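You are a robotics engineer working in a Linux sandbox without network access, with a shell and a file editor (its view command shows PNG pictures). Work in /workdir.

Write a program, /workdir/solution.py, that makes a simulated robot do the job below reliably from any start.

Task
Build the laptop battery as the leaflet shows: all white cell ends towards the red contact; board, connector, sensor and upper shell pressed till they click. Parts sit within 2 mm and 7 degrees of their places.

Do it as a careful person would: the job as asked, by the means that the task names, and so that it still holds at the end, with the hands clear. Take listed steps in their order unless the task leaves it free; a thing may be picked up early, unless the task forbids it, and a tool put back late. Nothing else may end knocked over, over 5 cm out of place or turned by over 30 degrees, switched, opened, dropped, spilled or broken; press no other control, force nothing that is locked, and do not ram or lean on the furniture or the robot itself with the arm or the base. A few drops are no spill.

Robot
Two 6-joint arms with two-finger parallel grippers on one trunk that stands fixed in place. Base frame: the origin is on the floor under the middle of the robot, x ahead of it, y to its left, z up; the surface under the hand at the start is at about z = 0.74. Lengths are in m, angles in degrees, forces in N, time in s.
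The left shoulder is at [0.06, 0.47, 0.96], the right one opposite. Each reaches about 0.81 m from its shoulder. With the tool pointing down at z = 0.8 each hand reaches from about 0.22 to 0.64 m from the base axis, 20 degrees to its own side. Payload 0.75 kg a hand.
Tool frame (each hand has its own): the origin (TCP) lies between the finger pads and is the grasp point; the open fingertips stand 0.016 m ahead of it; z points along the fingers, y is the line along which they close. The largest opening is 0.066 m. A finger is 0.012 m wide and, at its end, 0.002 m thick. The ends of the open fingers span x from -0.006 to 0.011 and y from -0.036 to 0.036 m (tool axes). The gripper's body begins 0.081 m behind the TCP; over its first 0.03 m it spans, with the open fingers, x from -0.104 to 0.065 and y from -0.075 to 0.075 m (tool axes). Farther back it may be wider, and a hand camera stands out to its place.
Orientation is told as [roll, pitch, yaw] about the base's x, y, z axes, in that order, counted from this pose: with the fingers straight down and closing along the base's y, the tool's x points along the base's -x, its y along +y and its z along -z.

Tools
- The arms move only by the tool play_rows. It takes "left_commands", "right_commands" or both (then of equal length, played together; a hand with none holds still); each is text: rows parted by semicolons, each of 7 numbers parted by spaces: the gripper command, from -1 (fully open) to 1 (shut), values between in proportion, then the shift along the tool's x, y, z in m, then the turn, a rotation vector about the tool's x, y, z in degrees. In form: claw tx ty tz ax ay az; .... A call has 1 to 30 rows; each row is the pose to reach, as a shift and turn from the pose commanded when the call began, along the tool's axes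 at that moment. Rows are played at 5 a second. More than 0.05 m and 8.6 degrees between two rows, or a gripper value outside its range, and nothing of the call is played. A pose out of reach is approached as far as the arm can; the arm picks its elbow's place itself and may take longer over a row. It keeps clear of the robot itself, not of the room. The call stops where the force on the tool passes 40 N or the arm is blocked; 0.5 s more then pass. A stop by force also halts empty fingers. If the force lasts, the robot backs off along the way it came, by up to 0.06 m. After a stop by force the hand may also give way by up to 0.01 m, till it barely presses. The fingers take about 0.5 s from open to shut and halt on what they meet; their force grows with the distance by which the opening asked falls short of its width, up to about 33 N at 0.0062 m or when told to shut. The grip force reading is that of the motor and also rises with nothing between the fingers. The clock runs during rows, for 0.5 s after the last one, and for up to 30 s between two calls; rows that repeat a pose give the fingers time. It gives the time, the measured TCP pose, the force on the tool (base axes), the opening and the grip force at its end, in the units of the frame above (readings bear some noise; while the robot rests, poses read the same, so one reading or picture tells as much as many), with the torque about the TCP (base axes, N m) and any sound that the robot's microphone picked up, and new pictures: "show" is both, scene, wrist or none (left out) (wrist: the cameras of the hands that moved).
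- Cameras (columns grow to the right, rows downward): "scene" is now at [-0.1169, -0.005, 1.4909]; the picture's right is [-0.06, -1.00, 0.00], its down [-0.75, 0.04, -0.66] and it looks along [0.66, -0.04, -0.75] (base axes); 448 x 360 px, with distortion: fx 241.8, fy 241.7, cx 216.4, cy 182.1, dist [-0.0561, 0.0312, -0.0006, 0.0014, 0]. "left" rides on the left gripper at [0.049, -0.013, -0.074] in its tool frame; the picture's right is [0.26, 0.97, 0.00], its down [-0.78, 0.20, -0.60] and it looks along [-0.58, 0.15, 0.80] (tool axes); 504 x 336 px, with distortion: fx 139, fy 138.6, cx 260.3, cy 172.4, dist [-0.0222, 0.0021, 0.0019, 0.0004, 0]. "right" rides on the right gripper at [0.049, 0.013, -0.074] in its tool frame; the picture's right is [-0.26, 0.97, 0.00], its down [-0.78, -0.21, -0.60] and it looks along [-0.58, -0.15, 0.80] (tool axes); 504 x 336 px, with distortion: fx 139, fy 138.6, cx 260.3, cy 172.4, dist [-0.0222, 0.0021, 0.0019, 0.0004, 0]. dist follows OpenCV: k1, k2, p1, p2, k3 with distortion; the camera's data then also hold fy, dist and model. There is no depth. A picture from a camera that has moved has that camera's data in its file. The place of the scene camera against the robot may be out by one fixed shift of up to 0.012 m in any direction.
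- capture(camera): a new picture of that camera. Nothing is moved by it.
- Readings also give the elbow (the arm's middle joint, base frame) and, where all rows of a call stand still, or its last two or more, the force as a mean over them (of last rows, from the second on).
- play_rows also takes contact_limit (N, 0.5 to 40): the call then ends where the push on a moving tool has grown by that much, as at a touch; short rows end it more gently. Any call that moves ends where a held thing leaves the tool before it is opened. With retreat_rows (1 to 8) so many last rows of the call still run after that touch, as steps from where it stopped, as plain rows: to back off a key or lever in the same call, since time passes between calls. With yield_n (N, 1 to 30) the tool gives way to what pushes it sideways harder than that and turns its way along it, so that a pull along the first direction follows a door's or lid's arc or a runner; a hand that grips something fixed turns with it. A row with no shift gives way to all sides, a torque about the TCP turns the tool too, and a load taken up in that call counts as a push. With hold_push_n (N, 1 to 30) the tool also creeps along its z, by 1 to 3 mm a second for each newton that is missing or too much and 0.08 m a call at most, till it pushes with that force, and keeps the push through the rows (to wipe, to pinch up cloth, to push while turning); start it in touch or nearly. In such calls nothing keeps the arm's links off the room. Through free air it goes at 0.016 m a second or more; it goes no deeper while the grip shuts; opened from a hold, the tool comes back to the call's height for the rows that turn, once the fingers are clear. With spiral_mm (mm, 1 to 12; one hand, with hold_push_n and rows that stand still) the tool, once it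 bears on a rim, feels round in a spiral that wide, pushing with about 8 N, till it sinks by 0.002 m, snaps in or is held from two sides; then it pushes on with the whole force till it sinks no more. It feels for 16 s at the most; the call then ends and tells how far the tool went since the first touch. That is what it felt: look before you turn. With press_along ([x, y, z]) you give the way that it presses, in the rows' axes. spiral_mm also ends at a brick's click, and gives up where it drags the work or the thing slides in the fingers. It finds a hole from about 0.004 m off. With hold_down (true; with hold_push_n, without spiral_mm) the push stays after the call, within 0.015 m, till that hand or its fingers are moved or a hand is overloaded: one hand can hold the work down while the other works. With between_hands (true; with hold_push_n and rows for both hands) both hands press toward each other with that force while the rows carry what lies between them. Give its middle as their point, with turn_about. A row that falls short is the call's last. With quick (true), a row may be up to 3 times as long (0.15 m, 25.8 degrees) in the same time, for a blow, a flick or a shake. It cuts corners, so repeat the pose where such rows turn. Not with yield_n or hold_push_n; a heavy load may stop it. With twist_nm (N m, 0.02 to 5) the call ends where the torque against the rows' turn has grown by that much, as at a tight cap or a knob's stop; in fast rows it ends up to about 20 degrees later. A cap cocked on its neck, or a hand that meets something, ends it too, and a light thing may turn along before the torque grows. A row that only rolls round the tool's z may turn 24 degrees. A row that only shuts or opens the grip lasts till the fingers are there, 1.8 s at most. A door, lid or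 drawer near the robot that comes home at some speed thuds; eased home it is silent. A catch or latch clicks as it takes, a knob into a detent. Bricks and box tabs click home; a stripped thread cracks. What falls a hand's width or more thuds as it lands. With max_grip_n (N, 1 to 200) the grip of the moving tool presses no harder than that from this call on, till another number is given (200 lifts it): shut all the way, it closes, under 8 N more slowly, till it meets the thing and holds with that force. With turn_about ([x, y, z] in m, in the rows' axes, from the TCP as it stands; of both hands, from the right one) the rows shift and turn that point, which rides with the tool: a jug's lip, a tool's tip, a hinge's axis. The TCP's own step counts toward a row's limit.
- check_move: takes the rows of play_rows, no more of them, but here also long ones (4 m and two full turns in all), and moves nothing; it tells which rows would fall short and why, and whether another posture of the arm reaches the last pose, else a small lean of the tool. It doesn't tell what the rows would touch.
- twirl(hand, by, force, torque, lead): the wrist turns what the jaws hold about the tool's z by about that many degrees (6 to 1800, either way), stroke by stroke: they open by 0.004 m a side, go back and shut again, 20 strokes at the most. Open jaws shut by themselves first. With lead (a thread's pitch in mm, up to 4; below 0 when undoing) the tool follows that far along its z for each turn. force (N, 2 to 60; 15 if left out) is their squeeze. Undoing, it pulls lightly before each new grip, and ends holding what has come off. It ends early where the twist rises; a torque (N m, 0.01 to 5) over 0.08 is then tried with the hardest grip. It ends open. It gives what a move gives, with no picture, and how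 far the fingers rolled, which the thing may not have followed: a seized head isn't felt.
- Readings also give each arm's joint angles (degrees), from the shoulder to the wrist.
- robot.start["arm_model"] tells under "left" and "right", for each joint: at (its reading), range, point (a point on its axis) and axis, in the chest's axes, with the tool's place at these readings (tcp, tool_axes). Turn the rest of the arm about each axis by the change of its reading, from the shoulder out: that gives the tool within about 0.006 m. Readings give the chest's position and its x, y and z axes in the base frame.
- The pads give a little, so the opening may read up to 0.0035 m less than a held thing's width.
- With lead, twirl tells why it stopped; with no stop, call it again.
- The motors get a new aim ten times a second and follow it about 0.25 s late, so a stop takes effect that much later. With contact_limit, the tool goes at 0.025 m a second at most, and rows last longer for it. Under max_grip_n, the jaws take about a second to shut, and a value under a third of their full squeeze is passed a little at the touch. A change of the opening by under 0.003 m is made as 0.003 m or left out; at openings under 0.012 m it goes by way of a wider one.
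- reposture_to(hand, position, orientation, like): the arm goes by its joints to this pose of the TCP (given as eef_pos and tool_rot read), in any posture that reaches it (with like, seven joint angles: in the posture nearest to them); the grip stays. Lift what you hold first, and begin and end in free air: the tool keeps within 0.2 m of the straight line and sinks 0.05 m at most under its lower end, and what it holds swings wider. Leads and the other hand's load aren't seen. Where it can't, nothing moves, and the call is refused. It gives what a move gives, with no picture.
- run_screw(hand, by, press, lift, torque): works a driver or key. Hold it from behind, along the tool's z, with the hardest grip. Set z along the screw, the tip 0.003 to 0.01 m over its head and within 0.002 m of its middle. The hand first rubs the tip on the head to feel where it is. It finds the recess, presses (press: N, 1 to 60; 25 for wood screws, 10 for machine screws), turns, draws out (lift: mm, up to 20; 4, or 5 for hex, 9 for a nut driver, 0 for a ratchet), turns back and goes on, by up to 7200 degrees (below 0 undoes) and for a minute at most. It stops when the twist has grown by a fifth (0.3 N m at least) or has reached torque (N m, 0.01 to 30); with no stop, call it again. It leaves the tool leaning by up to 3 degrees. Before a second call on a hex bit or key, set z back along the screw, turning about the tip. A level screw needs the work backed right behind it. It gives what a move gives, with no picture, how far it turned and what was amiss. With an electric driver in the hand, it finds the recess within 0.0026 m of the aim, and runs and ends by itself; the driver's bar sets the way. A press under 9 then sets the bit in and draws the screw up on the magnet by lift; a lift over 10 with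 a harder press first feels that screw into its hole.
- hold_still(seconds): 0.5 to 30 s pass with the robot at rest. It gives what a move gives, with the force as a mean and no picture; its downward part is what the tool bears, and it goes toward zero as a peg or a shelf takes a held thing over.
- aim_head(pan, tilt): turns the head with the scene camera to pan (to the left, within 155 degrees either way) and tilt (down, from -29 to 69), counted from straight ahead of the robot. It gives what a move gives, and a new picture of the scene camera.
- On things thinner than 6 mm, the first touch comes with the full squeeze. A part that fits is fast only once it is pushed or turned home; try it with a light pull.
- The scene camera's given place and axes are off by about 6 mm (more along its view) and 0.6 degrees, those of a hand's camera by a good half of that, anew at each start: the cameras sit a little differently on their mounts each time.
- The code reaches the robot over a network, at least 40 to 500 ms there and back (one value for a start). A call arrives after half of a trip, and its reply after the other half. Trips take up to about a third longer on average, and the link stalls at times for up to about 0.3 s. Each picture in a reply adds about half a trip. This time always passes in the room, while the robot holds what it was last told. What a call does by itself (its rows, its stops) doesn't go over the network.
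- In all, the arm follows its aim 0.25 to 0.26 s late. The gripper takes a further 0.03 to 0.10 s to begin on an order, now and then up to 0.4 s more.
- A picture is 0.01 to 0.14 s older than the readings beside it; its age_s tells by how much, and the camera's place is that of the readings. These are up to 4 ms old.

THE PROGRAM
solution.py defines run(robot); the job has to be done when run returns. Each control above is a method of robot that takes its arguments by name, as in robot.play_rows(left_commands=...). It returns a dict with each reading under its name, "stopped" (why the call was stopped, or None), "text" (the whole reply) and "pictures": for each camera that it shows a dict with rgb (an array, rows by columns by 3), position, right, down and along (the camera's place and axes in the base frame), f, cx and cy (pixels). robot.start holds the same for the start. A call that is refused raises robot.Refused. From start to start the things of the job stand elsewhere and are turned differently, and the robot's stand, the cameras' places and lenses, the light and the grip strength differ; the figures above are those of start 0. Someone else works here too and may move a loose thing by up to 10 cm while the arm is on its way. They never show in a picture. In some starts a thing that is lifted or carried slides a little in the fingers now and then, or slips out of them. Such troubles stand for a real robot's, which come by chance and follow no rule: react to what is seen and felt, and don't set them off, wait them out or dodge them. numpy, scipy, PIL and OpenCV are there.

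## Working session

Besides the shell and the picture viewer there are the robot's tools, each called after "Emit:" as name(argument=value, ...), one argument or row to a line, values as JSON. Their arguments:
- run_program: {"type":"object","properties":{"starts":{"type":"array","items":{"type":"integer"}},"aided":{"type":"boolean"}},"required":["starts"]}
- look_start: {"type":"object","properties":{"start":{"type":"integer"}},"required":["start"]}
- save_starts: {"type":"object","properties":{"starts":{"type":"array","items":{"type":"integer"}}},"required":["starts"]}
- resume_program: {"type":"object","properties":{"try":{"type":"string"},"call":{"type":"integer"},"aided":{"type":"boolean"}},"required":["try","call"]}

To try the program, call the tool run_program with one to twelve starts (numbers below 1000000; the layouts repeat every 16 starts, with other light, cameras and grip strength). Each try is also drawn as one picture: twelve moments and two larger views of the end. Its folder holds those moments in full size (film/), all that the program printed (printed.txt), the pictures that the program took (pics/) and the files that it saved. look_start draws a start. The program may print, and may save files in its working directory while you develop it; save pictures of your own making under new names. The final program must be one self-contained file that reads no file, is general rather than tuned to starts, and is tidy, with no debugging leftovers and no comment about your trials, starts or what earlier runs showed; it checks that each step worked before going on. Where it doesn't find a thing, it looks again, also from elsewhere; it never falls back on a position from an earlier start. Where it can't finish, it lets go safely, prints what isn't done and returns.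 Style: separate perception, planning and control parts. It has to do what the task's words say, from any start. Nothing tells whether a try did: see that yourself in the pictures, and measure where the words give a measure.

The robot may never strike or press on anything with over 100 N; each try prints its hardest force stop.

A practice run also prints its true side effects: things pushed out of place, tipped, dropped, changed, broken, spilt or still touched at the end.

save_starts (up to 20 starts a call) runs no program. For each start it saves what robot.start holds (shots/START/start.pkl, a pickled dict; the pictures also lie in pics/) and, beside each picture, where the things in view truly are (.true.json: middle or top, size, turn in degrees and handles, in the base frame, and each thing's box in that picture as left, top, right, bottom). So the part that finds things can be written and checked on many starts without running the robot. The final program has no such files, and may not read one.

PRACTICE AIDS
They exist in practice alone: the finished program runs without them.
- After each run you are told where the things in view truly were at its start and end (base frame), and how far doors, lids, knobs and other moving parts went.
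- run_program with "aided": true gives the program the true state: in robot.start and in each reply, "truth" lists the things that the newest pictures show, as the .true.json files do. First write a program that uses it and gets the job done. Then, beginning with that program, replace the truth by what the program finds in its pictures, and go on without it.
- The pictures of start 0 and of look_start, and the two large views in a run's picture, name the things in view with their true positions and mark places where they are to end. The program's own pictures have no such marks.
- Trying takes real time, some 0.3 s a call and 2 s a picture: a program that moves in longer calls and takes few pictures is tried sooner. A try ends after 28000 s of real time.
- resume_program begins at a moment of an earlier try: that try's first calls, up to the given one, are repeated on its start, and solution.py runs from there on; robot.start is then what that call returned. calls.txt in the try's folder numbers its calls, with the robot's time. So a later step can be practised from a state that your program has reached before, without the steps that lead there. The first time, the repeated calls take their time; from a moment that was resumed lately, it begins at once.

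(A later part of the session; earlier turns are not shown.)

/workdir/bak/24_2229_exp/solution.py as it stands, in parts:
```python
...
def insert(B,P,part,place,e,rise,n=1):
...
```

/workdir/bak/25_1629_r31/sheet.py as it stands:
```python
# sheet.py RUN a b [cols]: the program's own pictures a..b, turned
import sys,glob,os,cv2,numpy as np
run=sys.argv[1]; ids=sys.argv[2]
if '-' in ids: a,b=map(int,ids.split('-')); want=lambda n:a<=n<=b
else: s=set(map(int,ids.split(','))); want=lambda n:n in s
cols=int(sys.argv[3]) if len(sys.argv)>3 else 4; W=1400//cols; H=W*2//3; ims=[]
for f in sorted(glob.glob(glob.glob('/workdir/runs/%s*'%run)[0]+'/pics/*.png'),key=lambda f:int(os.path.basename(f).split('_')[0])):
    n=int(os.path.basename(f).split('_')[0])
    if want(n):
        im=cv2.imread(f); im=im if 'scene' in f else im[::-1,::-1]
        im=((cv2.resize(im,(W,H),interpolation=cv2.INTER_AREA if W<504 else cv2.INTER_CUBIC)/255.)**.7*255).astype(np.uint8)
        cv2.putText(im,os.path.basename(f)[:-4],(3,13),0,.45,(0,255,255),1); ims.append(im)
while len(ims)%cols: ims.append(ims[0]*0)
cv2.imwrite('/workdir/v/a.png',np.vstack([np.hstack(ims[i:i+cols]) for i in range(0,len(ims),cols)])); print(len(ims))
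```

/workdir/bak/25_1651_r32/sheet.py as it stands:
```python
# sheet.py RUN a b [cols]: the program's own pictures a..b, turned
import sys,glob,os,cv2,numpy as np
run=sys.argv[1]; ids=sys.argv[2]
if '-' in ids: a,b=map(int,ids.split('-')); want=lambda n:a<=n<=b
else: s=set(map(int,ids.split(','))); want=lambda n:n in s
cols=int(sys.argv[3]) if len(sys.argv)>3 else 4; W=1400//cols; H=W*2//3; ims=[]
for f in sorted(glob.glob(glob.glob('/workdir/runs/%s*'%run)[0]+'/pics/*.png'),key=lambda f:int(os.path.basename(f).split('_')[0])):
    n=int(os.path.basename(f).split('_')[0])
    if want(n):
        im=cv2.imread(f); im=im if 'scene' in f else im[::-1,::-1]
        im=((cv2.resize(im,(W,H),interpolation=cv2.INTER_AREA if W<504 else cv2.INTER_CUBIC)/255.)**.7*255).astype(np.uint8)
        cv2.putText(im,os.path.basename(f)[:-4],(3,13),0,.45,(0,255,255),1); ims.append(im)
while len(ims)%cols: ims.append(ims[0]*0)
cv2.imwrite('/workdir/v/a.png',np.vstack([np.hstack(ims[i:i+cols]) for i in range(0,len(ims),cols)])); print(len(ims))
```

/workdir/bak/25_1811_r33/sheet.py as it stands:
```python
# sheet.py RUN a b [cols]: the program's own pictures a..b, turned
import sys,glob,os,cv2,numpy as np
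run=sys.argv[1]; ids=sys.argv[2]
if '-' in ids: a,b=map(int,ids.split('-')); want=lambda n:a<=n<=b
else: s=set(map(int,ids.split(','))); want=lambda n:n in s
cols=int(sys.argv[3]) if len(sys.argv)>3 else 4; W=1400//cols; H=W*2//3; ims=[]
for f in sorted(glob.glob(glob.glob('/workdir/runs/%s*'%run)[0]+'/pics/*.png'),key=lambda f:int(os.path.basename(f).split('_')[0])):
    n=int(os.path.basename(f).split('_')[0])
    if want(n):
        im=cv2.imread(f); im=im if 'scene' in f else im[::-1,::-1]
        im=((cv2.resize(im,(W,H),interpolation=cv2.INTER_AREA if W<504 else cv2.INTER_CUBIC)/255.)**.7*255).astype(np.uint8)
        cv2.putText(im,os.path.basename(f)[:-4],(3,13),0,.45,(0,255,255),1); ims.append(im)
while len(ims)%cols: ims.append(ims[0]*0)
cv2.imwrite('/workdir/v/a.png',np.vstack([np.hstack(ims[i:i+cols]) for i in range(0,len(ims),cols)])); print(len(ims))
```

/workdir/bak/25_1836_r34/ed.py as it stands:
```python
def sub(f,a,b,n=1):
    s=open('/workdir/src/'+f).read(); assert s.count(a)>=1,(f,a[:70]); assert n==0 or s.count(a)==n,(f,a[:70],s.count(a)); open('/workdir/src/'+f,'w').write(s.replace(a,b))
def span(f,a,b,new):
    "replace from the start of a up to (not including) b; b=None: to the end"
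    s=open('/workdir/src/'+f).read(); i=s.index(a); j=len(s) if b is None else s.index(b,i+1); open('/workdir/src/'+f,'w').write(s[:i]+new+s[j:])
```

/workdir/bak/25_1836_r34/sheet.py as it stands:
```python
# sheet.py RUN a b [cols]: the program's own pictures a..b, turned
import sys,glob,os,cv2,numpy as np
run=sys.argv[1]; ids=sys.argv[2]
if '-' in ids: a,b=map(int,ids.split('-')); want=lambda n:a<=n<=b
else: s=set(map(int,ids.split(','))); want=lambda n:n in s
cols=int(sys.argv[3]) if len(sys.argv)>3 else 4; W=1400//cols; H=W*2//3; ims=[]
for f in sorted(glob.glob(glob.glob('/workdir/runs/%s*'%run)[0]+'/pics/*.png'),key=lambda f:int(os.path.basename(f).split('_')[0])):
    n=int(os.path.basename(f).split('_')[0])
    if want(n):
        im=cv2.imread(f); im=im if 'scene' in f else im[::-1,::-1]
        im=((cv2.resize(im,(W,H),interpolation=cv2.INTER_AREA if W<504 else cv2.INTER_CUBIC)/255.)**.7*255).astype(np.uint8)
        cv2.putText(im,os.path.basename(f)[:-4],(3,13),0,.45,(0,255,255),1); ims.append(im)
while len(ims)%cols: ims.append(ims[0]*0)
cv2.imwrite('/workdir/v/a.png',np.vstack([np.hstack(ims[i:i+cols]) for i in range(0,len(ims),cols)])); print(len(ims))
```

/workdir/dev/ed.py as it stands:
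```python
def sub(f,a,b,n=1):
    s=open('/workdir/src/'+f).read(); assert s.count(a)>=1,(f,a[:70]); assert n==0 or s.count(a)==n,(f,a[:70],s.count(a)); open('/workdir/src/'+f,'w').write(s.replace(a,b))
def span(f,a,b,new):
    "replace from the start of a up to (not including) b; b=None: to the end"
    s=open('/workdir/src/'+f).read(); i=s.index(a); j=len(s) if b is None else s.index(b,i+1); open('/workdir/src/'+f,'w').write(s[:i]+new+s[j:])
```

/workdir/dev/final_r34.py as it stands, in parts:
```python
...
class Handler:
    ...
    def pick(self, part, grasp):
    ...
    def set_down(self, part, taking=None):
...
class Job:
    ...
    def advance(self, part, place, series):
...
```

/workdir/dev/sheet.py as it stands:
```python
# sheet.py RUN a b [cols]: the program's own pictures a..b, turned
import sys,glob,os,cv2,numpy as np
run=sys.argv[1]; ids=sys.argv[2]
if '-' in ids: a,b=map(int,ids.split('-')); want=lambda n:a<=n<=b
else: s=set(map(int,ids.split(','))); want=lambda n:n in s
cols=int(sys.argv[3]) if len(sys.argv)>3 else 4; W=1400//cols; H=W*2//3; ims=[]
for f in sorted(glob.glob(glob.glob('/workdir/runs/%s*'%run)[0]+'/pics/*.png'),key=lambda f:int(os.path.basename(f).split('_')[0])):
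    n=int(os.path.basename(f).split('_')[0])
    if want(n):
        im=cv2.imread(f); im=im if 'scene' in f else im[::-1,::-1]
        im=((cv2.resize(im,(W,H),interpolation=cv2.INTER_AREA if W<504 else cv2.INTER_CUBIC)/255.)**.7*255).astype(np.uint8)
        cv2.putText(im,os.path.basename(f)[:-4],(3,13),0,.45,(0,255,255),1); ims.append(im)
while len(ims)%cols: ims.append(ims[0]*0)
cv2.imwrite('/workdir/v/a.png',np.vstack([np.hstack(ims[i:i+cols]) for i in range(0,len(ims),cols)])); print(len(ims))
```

View /workdir/v/b.png

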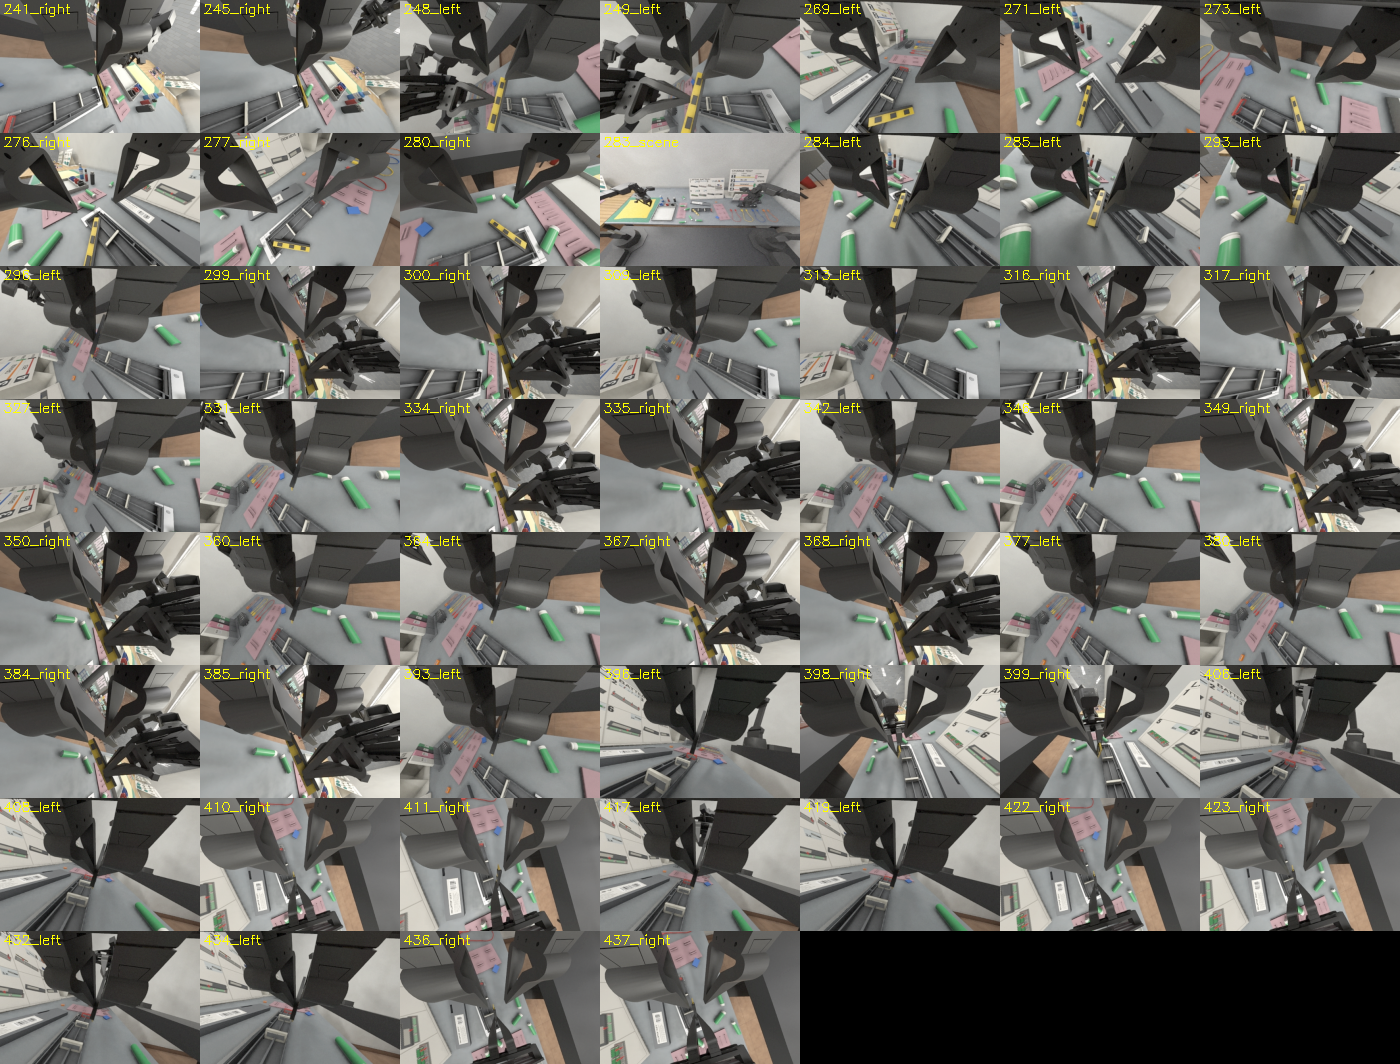

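View /workdir/v/a.png

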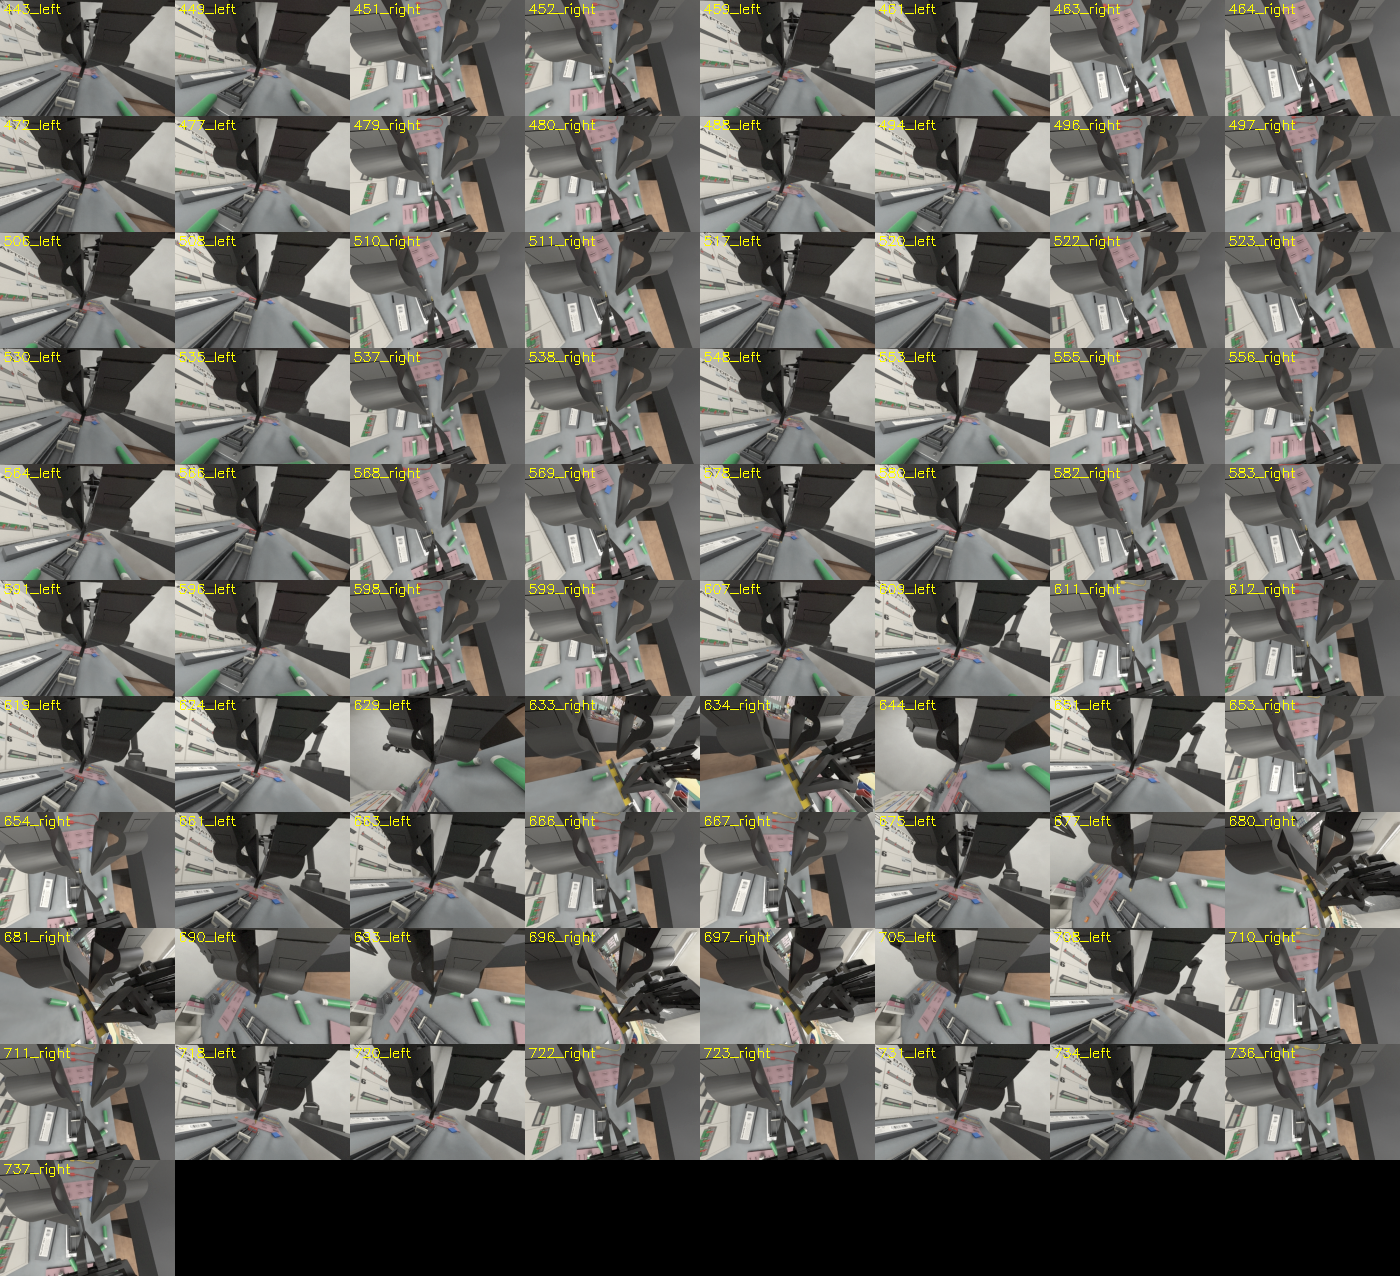

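```bash
cd /workdir && sed -n 1,82p src/j_job.py | grep -v "#dev" | cut -c1-130; grep -n "def hand_over" -A75 src/h_handle.py | cut -d- -f2- | grep -v "#dev" | cut -c1-130; grep -n "def grasped" -A14 src/d_find.py | cut -c1-130; sed -n '300,312p;408,420p' runs/035_start268/calls.txt | tr '\n' ';'
```

```text
# ======================================================================================
# The job
# ======================================================================================

class Job:
    """Takes the steps of the leaflet in their order, each till its part is seen in place."""

    MOVES, SEARCHES, DEAR = 40, 7, 12.0

    def __init__(self, robot):
        self.rig = Rig(robot)
        self.bench, self.planner, self.hands = self.rig.bench, self.rig.planner, Fitter(self.rig)
        self.steps = [(kind, place) for kind in KINDS for place in kind.places]

    def done(self, place):
        return any(part.place is place for part in self.bench.parts)

    def loose(self, kind):
        return [part for part in self.bench.parts if part.kind is kind and part.place is None]

    def fill(self, kind, place):
        searches = pulls = 0
        self.rig.ear.clicked = False
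        for _ in range(self.MOVES):
            try:
                parts = self.loose(kind)
                held = [part for part in parts if part.holder]
                started = [part for part in parts if not part.holder and self.hands.is_started(part, place)]
                if not parts:
                    if searches == self.SEARCHES:
                        return
                    searches += 1
                    self.rig.search(kind, searches - 1)
                elif started:
                    self.hands.press_home(started[0], place)
                else:
                    near = [part for part in parts if np.abs(self.bench.offset(part, place)).max() < 40]
                    plans = [(*self.planner.holds(part, place), part) for part in held or near or parts]
                    cost, series, part = min(plans, key=lambda plan: plan[0])
                    if not held and (series is None or self.awkward(part, cost, pulls)):
                        pulls += 1
                        self.hands.pull_nearer(part)
                    else:
                        self.advance(part, place, series)
            except Trouble as trouble:
                self.recover()
            if self.done(place):
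                return

    def awkward(self, part, cost, pulls):
        """Whether a part is better shifted before it is picked up. A cell rolls, so that comes late for it."""
        if self.bench.in_shell(part):
            return False
        missed = part.tries > 3 and pulls < 6 and part.kind not in CONTACTS
        dear = cost > self.DEAR and pulls < 3 and self.planner.least_pick_cost(part) > 1
        return missed and dear if part.kind is CELL else missed or dear

    def advance(self, part, place, series):
        if not part.holder:
            self.hands.pick(part, series[0])
        elif series is None:
            self.hands.set_down(part)
        elif len(series) == 1:
            self.hands.put_in(part, place)
        elif series[1].in_air:
            self.hands.hand_over(part, *series[:2])
        else:
            self.hands.set_down(part, series[1])

    def recover(self):
        """After trouble: notice what has been dropped, and get the hands clear of things, empty ones first."""
        for part in [part for part in self.bench.parts if part.holder and part.dropped]:
            self.bench.lose(part)
        held = [part for part in self.bench.parts if part.holder]
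        for arm in self.rig.arms:
            if all(part.holder is not arm for part in held) and distance(arm.tool, self.rig.parked(arm))[0] > 40:
                with contextlib.suppress(Trouble):
                    arm.grip(min(arm.gap + 8, OPEN) if arm.gap > SHUT and arm.opening == 0 else arm.opening)
                    arm.move(drawn_back(arm.tool, 40), 8, free=False)
230:    def hand_over(self, part, giving, taking):
        giver, taker, planned = giving.arm, taking.arm, part.in_hand
        self.rig.park(taker)
        self.watch(part, self.rig.travel(giver, self.planner.meeting(part, giving, taking) @ giving.tool, show=True))
        if np.greater(distance(planned, part.in_hand), (3, 8)).any():
            return
        part.lying, taker.opening = part.pose, max(spread_for(taking.width), 30)
        self.rig.travel(taker, drawn_back(part.lying @ taking.tool, 70))
        views = []
        for way, spread in (38, [2.5, 3, 1, 1.5, 1.5, 1.5]), (13, [1.5, 1.5, 0.6, 1.2, 1.2, 1.2]):
            views.append(taker.move(drawn_back(part.lying @ taking.tool, way), 15, show=True))
            self.bench.locate_offered(part, views, spread)
            if distance(planned, part.in_hand)[1] > 45:
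                return taker.move(drawn_back(taker.tool, 60))
            taker.opening = spread_for(taking.width)
        part.regrasps += 1
        self.close_on(part, taking)
        giver.grip(spread_for(giving.width))
        giver.move(drawn_back(giver.tool, 55), 12)
        self.rig.park(giver)
        self.watch(part, taker.grip(0, 0, show=True))

    def let_go(self, part):
        """Ease off without lifting, open the fingers, draw them off and see where the part stays."""
        arm = part.holder
        with contextlib.suppress(Trouble):
            if part.kind is CELL:
                arm.relax()
            else:
                arm.bear(arm.tool, -1.5 * Z, 1)
        part.released()
        arm.grip(loosened(part.kind, part.width))
        arm.move(drawn_back(arm.tool, 12), 4, free=False)
        arm.opening = max(arm.opening, 30)
        return arm.move(drawn_back(arm.tool, 16), 8, show=True)

    def set_down(self, part, taking=None):
        arm = part.holder
        spot = self.planner.stopover(part, Grasp(arm, inv(part.in_hand), part.width), taking)[1]
        if spot is None:
            raise Trouble("there is no room for the %s" % part.kind.name)
        self.rig.make_way(arm)
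        self.watch(part, self.rig.travel(arm, shift(0, 0, 22) @ spot @ inv(part.in_hand), show=True))
        spot = min((spot @ twin for twin in part.kind.twins), key=lambda T: distance(T, part.pose)[1])
        if distance(spot, part.pose)[1] > 60:
            raise Trouble("the %s is not held as it seemed" % part.kind.name)
        arm.move(shift(0, 0, 4) @ spot @ inv(part.in_hand), 8)
        arm.bear(spot @ inv(part.in_hand), -2.5 * Z, 4)
        part.regrasps += 1
        self.sight(part, [self.let_go(part)], self.NEAR)

    def touch(self, arm, tool):
        """Bring shut fingertips down on something, and give the pose in which they bear on it."""
        arm.settle(shift(0, 0, 7) @ tool, 1.0)
        for depth in 1.5, 4, 7:
            arm.move(shift(0, 0, -depth) @ tool, 3, free=False)
            if arm.miss(shift(0, 0, -depth) @ tool)[2] < -1.2:
                break
        return arm.tool

    def lift_off(self, arm):
        arm.relax()
        arm.move(shift(0, 0, 14) @ arm.tool, 5, free=False)
        arm.opening = 36
        return arm.move(drawn_back(arm.tool, 20), 10, show=True)

    def pull_nearer(self, part):
        """Hook the fingertips behind a part that is too far away to be gripped, and draw it nearer."""
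        plan = not self.bench.in_shell(part) and self.planner.pull(part)
        if not plan:
            self.bench.lose(part)
            raise Trouble("the %s is out of reach" % part.kind.name)
        arm, tool, way, moved = plan
        self.rig.make_way(arm)
        planned, arm.opening = part.lying, 36
73:    def grasped(self, arm, width):
74-        """The shutting fingers bring the part in line with themselves."""
75-        T = inv(arm.tool) @ self.lying
76-        axes = T[:3, :3]
77-        if self.kind is CELL:
78-            across = unit(Y - axes[:, 1] * axes[1, 1])
79-        else:
80-            across = axes[:, np.abs(axes[1]).argmax()]
81-        T = about(shift(T[:3, 3]), to_vector(swing(across * np.sign(across[1]), Y))) @ T
82-        T[1, 3] = 0
83-        self.holder, self.in_hand, self.width, self.confirmed = arm, T, width, True
84-        self.tries = self.presses = 0
85-
86-    def released(self):
87-        self.lying, self.holder, self.shaky, self.propped = self.pose, None, True, False
300 673.1 s play_rows;301 674.9 s play_rows;302 679.9 s play_rows;303 682.8 s play_rows;304 684.2 s play_rows;305 689.2 s play_rows;306 691.9 s play_rows;307 693.6 s play_rows;308 695.9 s play_rows;309 698.6 s play_rows;310 699.7 s play_rows;311 700.8 s play_rows;312 702.3 s play_rows;408 918.8 s play_rows;409 920.7 s play_rows;410 922.2 s play_rows;411 924.4 s play_rows;412 926.1 s play_rows;413 930.6 s play_rows;414 932.9 s play_rows;415 937.8 s play_rows;416 939.5 s play_rows;417 941.8 s play_rows;418 944.2 s play_rows;419 945.3 s play_rows;420 946.8 s play_rows;
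```

```bash
cd /workdir && grep -n "\.tries" src/*.py | cut -c1-150; python3 - <<'E'
import sys; sys.path.insert(0,'dev')
from ed import *
sub('j_job.py','''    def advance(self, part, place, series):
        if not part.holder:
            self.hands.pick(part, series[0])
        elif series is None:
            self.hands.set_down(part)
''','''    def advance(self, part, place, series):
        """The next move with a part. If the other hand keeps failing to take it over, it is set down and taken anew."""
        if not part.holder:
            self.hands.pick(part, series[0])
        elif series is None or part.tries > 3:
            part.tries = 0
            self.hands.set_down(part)
''')
E
dev/final; diff dev/final_r34.py solution.py; grep -n "def stopover" -A42 src/f_plan.py | cut -d- -f2- | cut -c1-140; sed -n 83,135p src/j_job.py | grep -v "#dev"| cut -c1-130
```

```text
src/d_find.py:12:        self.tries = self.regrasps = self.presses = 0
src/d_find.py:84:        self.tries = self.presses = 0
src/d_find.py:341:        seen = seen or outside and part.tries < 2 and found.glaring
src/h_handle.py:142:        part.tries, part.shaky = part.tries + 1, True
src/h_handle.py:196:        if part.tries > 4:
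src/h_handle.py:199:        part.tries += 1
src/h_handle.py:315:        part.lying, part.tries = moved, 0
src/j_job.py:57:        missed = part.tries > 3 and pulls < 6 and part.kind not in CONTACTS
lines 2907 longest 120 over 120: 0
2826a2827
>         """The next move with a part. If the other hand keeps failing to take it over, it is set down and taken anew."""
2829c2830,2831
<         elif series is None:
---
>         elif series is None or part.tries > 3:
>             part.tries = 0
361:    def stopover(self, part, giving, taking=None):
        """The cost and the pose of a place on the table where a hand can set a part down, and
        where it can be taken again with a given grasp. If it is only to be got rid of, it may be let go askew."""
        kind, chance, side = part.kind, np.random.default_rng(0), GRASPS[part.kind].side_for(giving.tool)
        if not taking and (side @ giving.tool)[2, 2] > -0.75:
            side = pose((DOWN @ inv(giving.tool))[:3, :3])
        tips = apply(side @ giving.tool, finger_cloud(spread_for(giving.width)))
        poses = np.tile(np.eye(4), (8000, 1, 1))
        poses[:, :3, :3] = Chain.spin(2, chance.uniform(-180, 180, len(poses)))
        poses[:, :2, 3] = chance.uniform((285, -300), (640, 300), (len(poses), 2))
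        poses[:, 2, 3] = TABLE_Z + max(kind.height(side), -2.9 - tips[:, 2].min())
        holds = [giving._replace(tool=side @ giving.tool)]
        holds += [taking if kind is CELL else taking._replace(tool=side @ taking.tool)] if taking else []
        for arm, tool, *_ in holds:
            poses = poses[arm.calibration.margin(poses @ tool) > 4]
        room = self.room_for(part, poses @ side) if len(poses) else np.zeros(0)
        poses, room = poses[room > 8][:300], room[room > 8][:300]
        cost = 12 / room + sum(self.stand_cost(arm, poses @ tool, spread_for(width), part)
                               for arm, tool, width, _ in holds)
        return (cost.min(), poses[cost.argmin()] @ side) if np.isfinite(cost).any() else (np.inf, None)

    def touch(self, part, points, yaws=range(0, 360, 30)):
        """The cost, the arm and the tool pose for bringing shut fingers to the first of some points on a part,
        and on to the others."""
        tools = np.array([pointing(points[0], yaw, lean, towards) for yaw in yaws
                          for lean, towards in [(0, 0), *itertools.product(range(8, 49, 8), range(-90, 91, 15))]])
        costs = np.array([np.mean([self.stand_cost(arm, shift(point - points[0]) @ tools, 0.0, part, 0.5)
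                                   for point in points], 0) for arm in self.arms])
        arm, k = np.unravel_index(costs.argmin(), costs.shape)
        return costs.min(), self.arms[arm], tools[k]

    def pull(self, part):
        """A way to shift a part with the fingertips to where it is easier to grip, or at least nearer: the arm,
        the tool pose behind the part, the shift and where the part will then lie; or None.
        It will not get up on a rest, and close to one the fingers have no room."""
        def remoteness(T):
            return min(np.linalg.norm(T[:3, 3] - arm.chain.shoulder) for arm in self.arms)

        def ground(T, margin=0):
            return clutter.at(clutter.ground, apply(T, part.kind.cloud + margin * np.sign(part.kind.cloud)))

        T, clutter, best = part.lying, self.bench.clutter, (np.inf, None)
        under = TABLE_Z + REST_HEIGHT * (T[2, 3] - part.kind.height(T) > TABLE_Z + 3.5)
                    arm.grip(min(arm.gap + 8, OPEN) if arm.gap > SHUT and arm.opening == 0 else arm.opening)
                    arm.move(drawn_back(arm.tool, 40), 8, free=False)
        for part in held:
            with contextlib.suppress(Trouble):
                self.hands.lift(part)

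    def mend(self):
        """If a catch has been heard to let go, press again on the parts that have one, the nearest first."""
        ear, parts = self.rig.ear, [part for part in self.bench.parts if part.kind.catch and part.place is not None]
        spots = [(part, along) for part in parts for along in ((0, -30, 30) if part.kind is BOARD else (0,))]
        spots.sort(key=lambda spot: np.linalg.norm(apply(spot[0].lying, spot[1] * Y) - ear.popped_at))
        for part, along in spots:
            if ear.caught < len(parts):
                ear.clicked = False
                try:
                    self.hands.press_on(part, along)
                except Trouble:
                    self.recover()
                self.bench.seat_part(part, part.place)
        ear.caught = len(parts)

    def work(self):
        """Before the upper shell hides them, it is seen that all the parts are still in their places."""
        self.rig.get_ready()
        for _ in range(3):
            self.take_steps(self.steps[:-1])
            if self.rig.inspect():
                return self.take_steps(self.steps[-1:])
        raise Trouble("the parts do not stay in their places")

    def take_steps(self, steps):
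        for kind, place in steps:
            if not self.done(place):
                self.fill(kind, place)
                if not self.done(place):
                    raise Trouble("the %s could not be fitted" % kind.name)
                self.mend()

    def clear_away(self):
        """Set down what is still held, and take the hands away."""
        for _ in range(3):
            try:
                for part in [part for part in self.bench.parts if part.holder]:
                    self.hands.set_down(part)
                for arm in self.rig.arms:
                    self.rig.park(arm)
                return
            except Trouble:
                self.recover()
```

```bash
cd /workdir && tail -12 runs/035_start268/calls.txt | tr '\n' ';'; ls runs/035_start268/pics | sort -n | tail -6 | tr '\n' ' '; ls runs/035_start268/film | tr '\n' ' '; python3 - <<'E'
import cv2,glob,numpy as np
fs=sorted(glob.glob('/workdir/runs/035_start268/film/*.png'))
for f in fs: print(f.split('/')[-1],cv2.imread(f).shape)
E
python3 dev/sheet.py 035_start268 731,734,736,737 2
```

```text
730 1623.3 s play_rows;731 1628.3 s play_rows;732 1632.2 s play_rows;733 1634.1 s play_rows;734 1635.8 s play_rows;735 1636.9 s play_rows;736 1638.5 s play_rows;737 1640.0 s play_rows;738 1641.5 s play_rows;739 1643.7 s play_rows;740 1645.8 s play_rows;741 1650.3 s play_rows;787_left.json 787_left.png 790_left.json 790_left.png 796_left.json 796_left.png 00_0s.png 01_38s.png 02_133s.png 03_187s.png 04_260s.png 05_402s.png 06_543s.png 07_850s.png 08_995s.png 09_1163s.png 10_1433s.png 11_1650s.png 00_0s.png (400, 640, 3)
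01_38s.png (400, 640, 3)
02_133s.png (400, 640, 3)
03_187s.png (400, 640, 3)
04_260s.png (400, 640, 3)
05_402s.png (400, 640, 3)
06_543s.png (400, 640, 3)
07_850s.png (400, 640, 3)
08_995s.png (400, 640, 3)
09_1163s.png (400, 640, 3)
10_1433s.png (400, 640, 3)
11_1650s.png (400, 640, 3)
4
```

View /workdir/v/a.png

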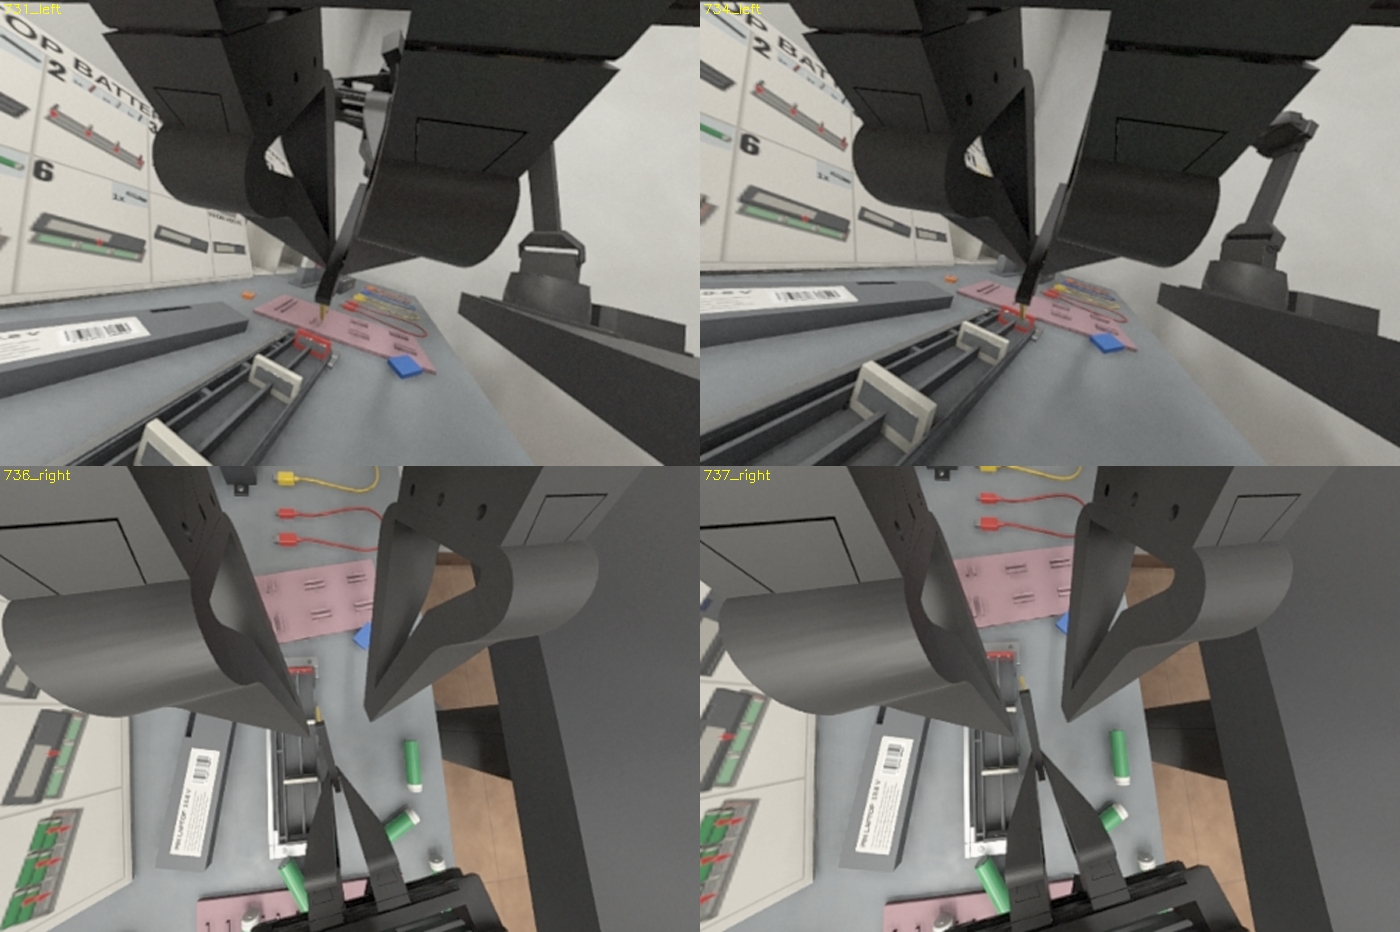

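```bash
cd /workdir && cp solution.py dev/final_r35.py && dev/save r35; python3 -c "import solution; print('ok')"; python3 dev/sheet.py 035_start268 770-800 4; grep -n -i -E "#dev|note\(|trace_|open\(|pickle|start [0-9]" solution.py | head
```

```text
ok
8
```

View /workdir/v/a.png

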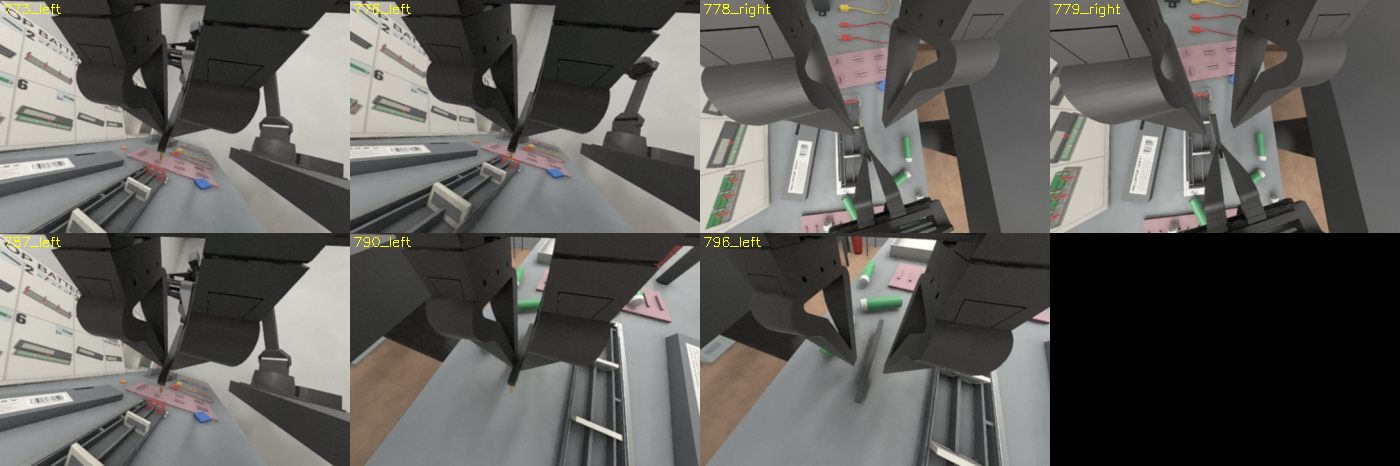

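Emit:
run_program(
  starts=[271,272,273,274],
  aided=false,
)

```text
start 271: the program ran to its end; ended at 1421 s after 656 calls; force stops 0; side effects: none; picture: runs/036_start271/film.png
truly, at the start (base frame, m): minus contact middle [0.338, -0.13, 0.755], turned -88.0 degrees; bridge contact middle [0.34, -0.178, 0.755], turned -88.0 degrees; bridge contact middle [0.404, -0.127, 0.755], turned -88.0 degrees; plus contact middle [0.406, -0.175, 0.755], turned -88.0 degrees; battery cell middle [0.613, 0.223, 0.749], turned -93.0 degrees; battery cell middle [0.348, 0.014, 0.749], turned -37.0 degrees; battery cell middle [0.593, 0.313, 0.749], turned -45.0 degrees; battery cell middle [0.339, 0.125, 0.749], turned -105.0 degrees; battery cell middle [0.451, 0.232, 0.755], turned 39.0 degrees; battery cell middle [0.508, 0.284, 0.755], turned 99.0 degrees; control board middle [0.481, -0.281, 0.746], turned -103.0 degrees; connector middle [0.283, -0.025, 0.743], turned 5.0 degrees; heat sensor middle [0.345, -0.061, 0.743], turned 100.0 degrees; upper battery shell middle [0.554, 0.06, 0.747], turned 93.0 degrees; cell rest middle [0.409, 0.268, 0.745], turned -81.0 degrees; lower battery shell middle [0.448, 0.06, 0.746], turned -90.0 degrees
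truly, at the end (base frame, m): connector middle [0.47, 0.005, 0.754], turned 91.0 degrees; upper battery shell middle [0.448, 0.06, 0.756], turned -90.0 degrees; yellow lead middle [0.352, -0.405, 0.742]; red lead middle [0.351, -0.285, 0.742]; white tray middle [0.418, 0.45, 0.757], turned -90.0 degrees; wide yellow plug middle [0.45, -0.38, 0.744], turned -90.0 degrees; slim yellow plug middle [0.45, -0.43, 0.744], turned -90.0 degrees; cell rest middle [0.413, 0.269, 0.745], turned -81.0 degrees; slim red plug middle [0.45, -0.31, 0.744], turned -90.0 degrees; blue lead middle [0.352, -0.525, 0.742]; wide red plug middle [0.45, -0.26, 0.744], turned -90.0 degrees; wide blue plug middle [0.45, -0.5, 0.744], turned -90.0 degrees; slim blue plug middle [0.45, -0.55, 0.744], turned -90.0 degrees; white phone middle [0.603, -0.342, 0.816], turned -90.0 degrees; pink phone middle [0.603, -0.424, 0.816], turned -90.0 degrees; swab tube middle [0.598, 0.375, 0.78], turned -90.0 degrees
The battery is built.

start 272: the program ran to its end; ended at 1954 s after 988 calls; force stops 0; side effects: none; picture: runs/036_start272/film.png
truly, at the start (base frame, m): minus contact middle [0.356, -0.234, 0.755], turned -92.0 degrees; bridge contact middle [0.354, -0.282, 0.755], turned -92.0 degrees; bridge contact middle [0.422, -0.237, 0.755], turned -92.0 degrees; plus contact middle [0.42, -0.285, 0.755], turned -92.0 degrees; battery cell middle [0.295, 0.164, 0.749], turned -115.0 degrees; battery cell middle [0.345, -0.05, 0.749], turned 151.0 degrees; battery cell middle [0.45, 0.186, 0.755], turned 93.0 degrees; battery cell middle [0.659, 0.077, 0.749], turned -94.0 degrees; battery cell middle [0.324, 0.027, 0.749], turned 70.0 degrees; battery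 cell middle [0.614, 0.176, 0.752], turned -45.0 degrees; control board middle [0.363, -0.311, 0.749], turned -174.0 degrees; connector middle [0.298, -0.125, 0.743], turned -122.0 degrees; heat sensor middle [0.658, -0.179, 0.743], turned 39.0 degrees; upper battery shell middle [0.581, -0.06, 0.747], turned -84.0 degrees; contact rest middle [0.447, -0.262, 0.745], turned -92.0 degrees; wide red plug middle [0.45, -0.36, 0.744], turned -90.0 degrees
truly, at the end (base frame, m): control board middle [0.47, 0.011, 0.751], turned 90.0 degrees; upper battery shell middle [0.448, -0.04, 0.756], turned -90.0 degrees; red lead middle [0.352, -0.385, 0.742]; white tray middle [0.418, 0.35, 0.757], turned -90.0 degrees; yellow lead middle [0.352, -0.505, 0.742]; wide red plug middle [0.45, -0.36, 0.744], turned -90.0 degrees; slim red plug middle [0.45, -0.41, 0.744], turned -90.0 degrees; wide yellow plug middle [0.45, -0.48, 0.744], turned -90.0 degrees; contact rest middle [0.447, -0.262, 0.745], turned -92.0 degrees; slim yellow plug middle [0.45, -0.53, 0.744], turned -90.0 degrees; white phone middle [0.603, -0.442, 0.816], turned -90.0 degrees; blue lead middle [0.352, -0.625, 0.742]; screen spray middle [0.598, 0.425, 0.796], turned -90.0 degrees; wide blue plug middle [0.45, -0.6, 0.744], turned -90.0 degrees; dust brush middle [0.598, 0.35, 0.782], turned -90.0 degrees; cell rest middle [0.471, 0.169, 0.745], turned -89.0 degrees
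The battery is built.

start 273: the program ran to its end; ended at 1257 s after 649 calls; force stops 0; side effects: none; picture: runs/036_start273/film.png
truly, at the start (base frame, m): minus contact middle [0.383, -0.114, 0.755], turned -97.0 degrees; bridge contact middle [0.378, -0.162, 0.755], turned -97.0 degrees; bridge contact middle [0.449, -0.122, 0.755], turned -97.0 degrees; plus contact middle [0.443, -0.169, 0.755], turned -97.0 degrees; battery cell middle [0.362, 0.009, 0.749], turned -24.0 degrees; battery cell middle [0.348, 0.262, 0.755], turned -88.0 degrees; battery cell middle [0.652, 0.174, 0.749], turned -104.0 degrees; battery cell middle [0.342, 0.123, 0.749], turned 15.0 degrees; battery cell middle [0.28, 0.186, 0.749], turned -87.0 degrees; battery cell middle [0.3, 0.281, 0.749], turned 85.0 degrees; control board middle [0.592, -0.121, 0.749], turned -30.0 degrees; connector middle [0.3, -0.188, 0.743], turned -46.0 degrees; heat sensor middle [0.283, 0.004, 0.743], turned -120.0 degrees; upper battery shell middle [0.563, 0.052, 0.747], turned -93.0 degrees; cell rest middle [0.449, 0.256, 0.745], turned -89.0 degrees; contact rest middle [0.472, -0.148, 0.745], turned -97.0 degrees
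truly, at the end (base frame, m): connector middle [0.469, 0.005, 0.754], turned 89.0 degrees; upper battery shell middle [0.448, 0.06, 0.756], turned -90.0 degrees; yellow lead middle [0.352, -0.405, 0.742]; red lead middle [0.352, -0.285, 0.742]; blue lead middle [0.352, -0.525, 0.742]; white tray middle [0.418, 0.45, 0.757], turned -90.0 degrees; wide yellow plug middle [0.45, -0.38, 0.744], turned -90.0 degrees; slim yellow plug middle [0.45, -0.43, 0.744], turned -90.0 degrees; slim red plug middle [0.45, -0.31, 0.744], turned -90.0 degrees; cell rest middle [0.449, 0.256, 0.745], turned -89.0 degrees; wide blue plug middle [0.45, -0.5, 0.744], turned -90.0 degrees; wide red plug middle [0.45, -0.26, 0.744], turned -90.0 degrees; slim blue plug middle [0.45, -0.55, 0.744], turned -90.0 degrees; pink phone middle [0.603, -0.424, 0.816], turned -90.0 degrees; white phone middle [0.603, -0.342, 0.816], turned -90.0 degrees; swab tube middle [0.598, 0.375, 0.78], turned -90.0 degrees
The battery is built.

start 274: the program ran to its end; ended at 1462 s after 722 calls; force stops 0; side effects: kit brush tipped; kit brush was pushed out of place; picture: runs/036_start274/film.png
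truly, at the start (base frame, m): minus contact middle [0.328, -0.295, 0.755], turned -89.0 degrees; bridge contact middle [0.329, -0.343, 0.755], turned -89.0 degrees; bridge contact middle [0.394, -0.294, 0.755], turned -89.0 degrees; plus contact middle [0.395, -0.342, 0.755], turned -89.0 degrees; battery cell middle [0.394, 0.054, 0.749], turned 179.0 degrees; battery cell middle [0.282, 0.135, 0.749], turned -77.0 degrees; battery cell middle [0.361, -0.065, 0.749], turned -135.0 degrees; battery cell middle [0.628, -0.053, 0.749], turned -88.0 degrees; battery cell middle [0.34, -0.167, 0.749], turned 152.0 degrees; battery cell middle [0.666, 0.144, 0.749], turned 115.0 degrees; control board middle [0.528, -0.418, 0.743], turned 120.0 degrees; connector middle [0.631, -0.214, 0.743], turned -105.0 degrees; heat sensor middle [0.304, -0.048, 0.743], turned 49.0 degrees; upper battery shell middle [0.533, -0.071, 0.747], turned -86.0 degrees; contact rest middle [0.421, -0.317, 0.745], turned -89.0 degrees; red lead middle [0.352, -0.435, 0.742]
truly, at the end (base frame, m): minus contact middle [0.443, 0.015, 0.751], turned 90.0 degrees; bridge contact middle [0.443, -0.125, 0.751], turned -90.0 degrees; plus contact middle [0.443, -0.196, 0.751], turned -90.0 degrees; battery cell middle [0.432, -0.02, 0.751], turned -90.0 degrees; battery cell middle [0.454, -0.161, 0.751], turned -90.0 degrees; battery cell middle [0.454, -0.02, 0.751], turned -90.0 degrees; battery cell middle [0.432, -0.09, 0.751], turned -90.0 degrees; battery cell middle [0.454, -0.09, 0.751], turned -90.0 degrees; battery cell middle [0.432, -0.16, 0.751], turned -90.0 degrees; connector middle [0.469, -0.145, 0.754], turned 90.0 degrees; heat sensor middle [0.469, -0.181, 0.751],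 turned 89.0 degrees; upper battery shell middle [0.448, -0.09, 0.756], turned -90.0 degrees; red lead middle [0.352, -0.435, 0.742]; contact rest middle [0.421, -0.318, 0.745], turned -88.0 degrees; wide red plug middle [0.45, -0.41, 0.744], turned -90.0 degrees; white tray middle [0.418, 0.3, 0.757], turned -90.0 degrees
The battery is built.
```

```bash
cd /workdir; for d in runs/036_start*; do echo "$d $(stat -c '%y' $d/printed.txt | cut -c12-19)"; done; cmp solution.py dev/final_r35.py && echo same
```

```text
runs/036_start271 19:54:08
runs/036_start272 20:06:49
runs/036_start273 19:51:42
runs/036_start274 19:54:46
same
```

View /workdir/runs/036_start274/film.png

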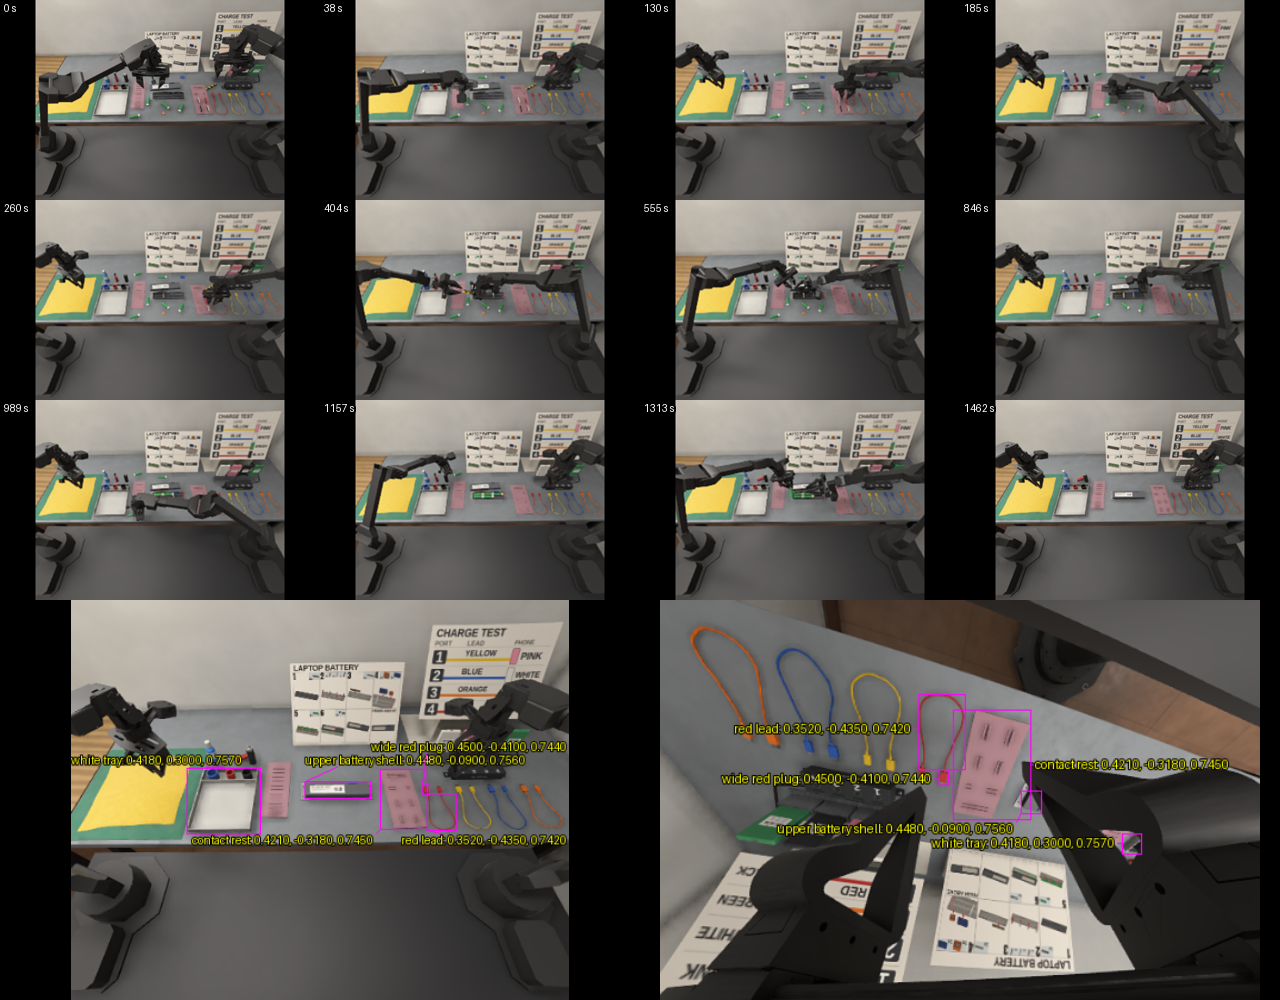

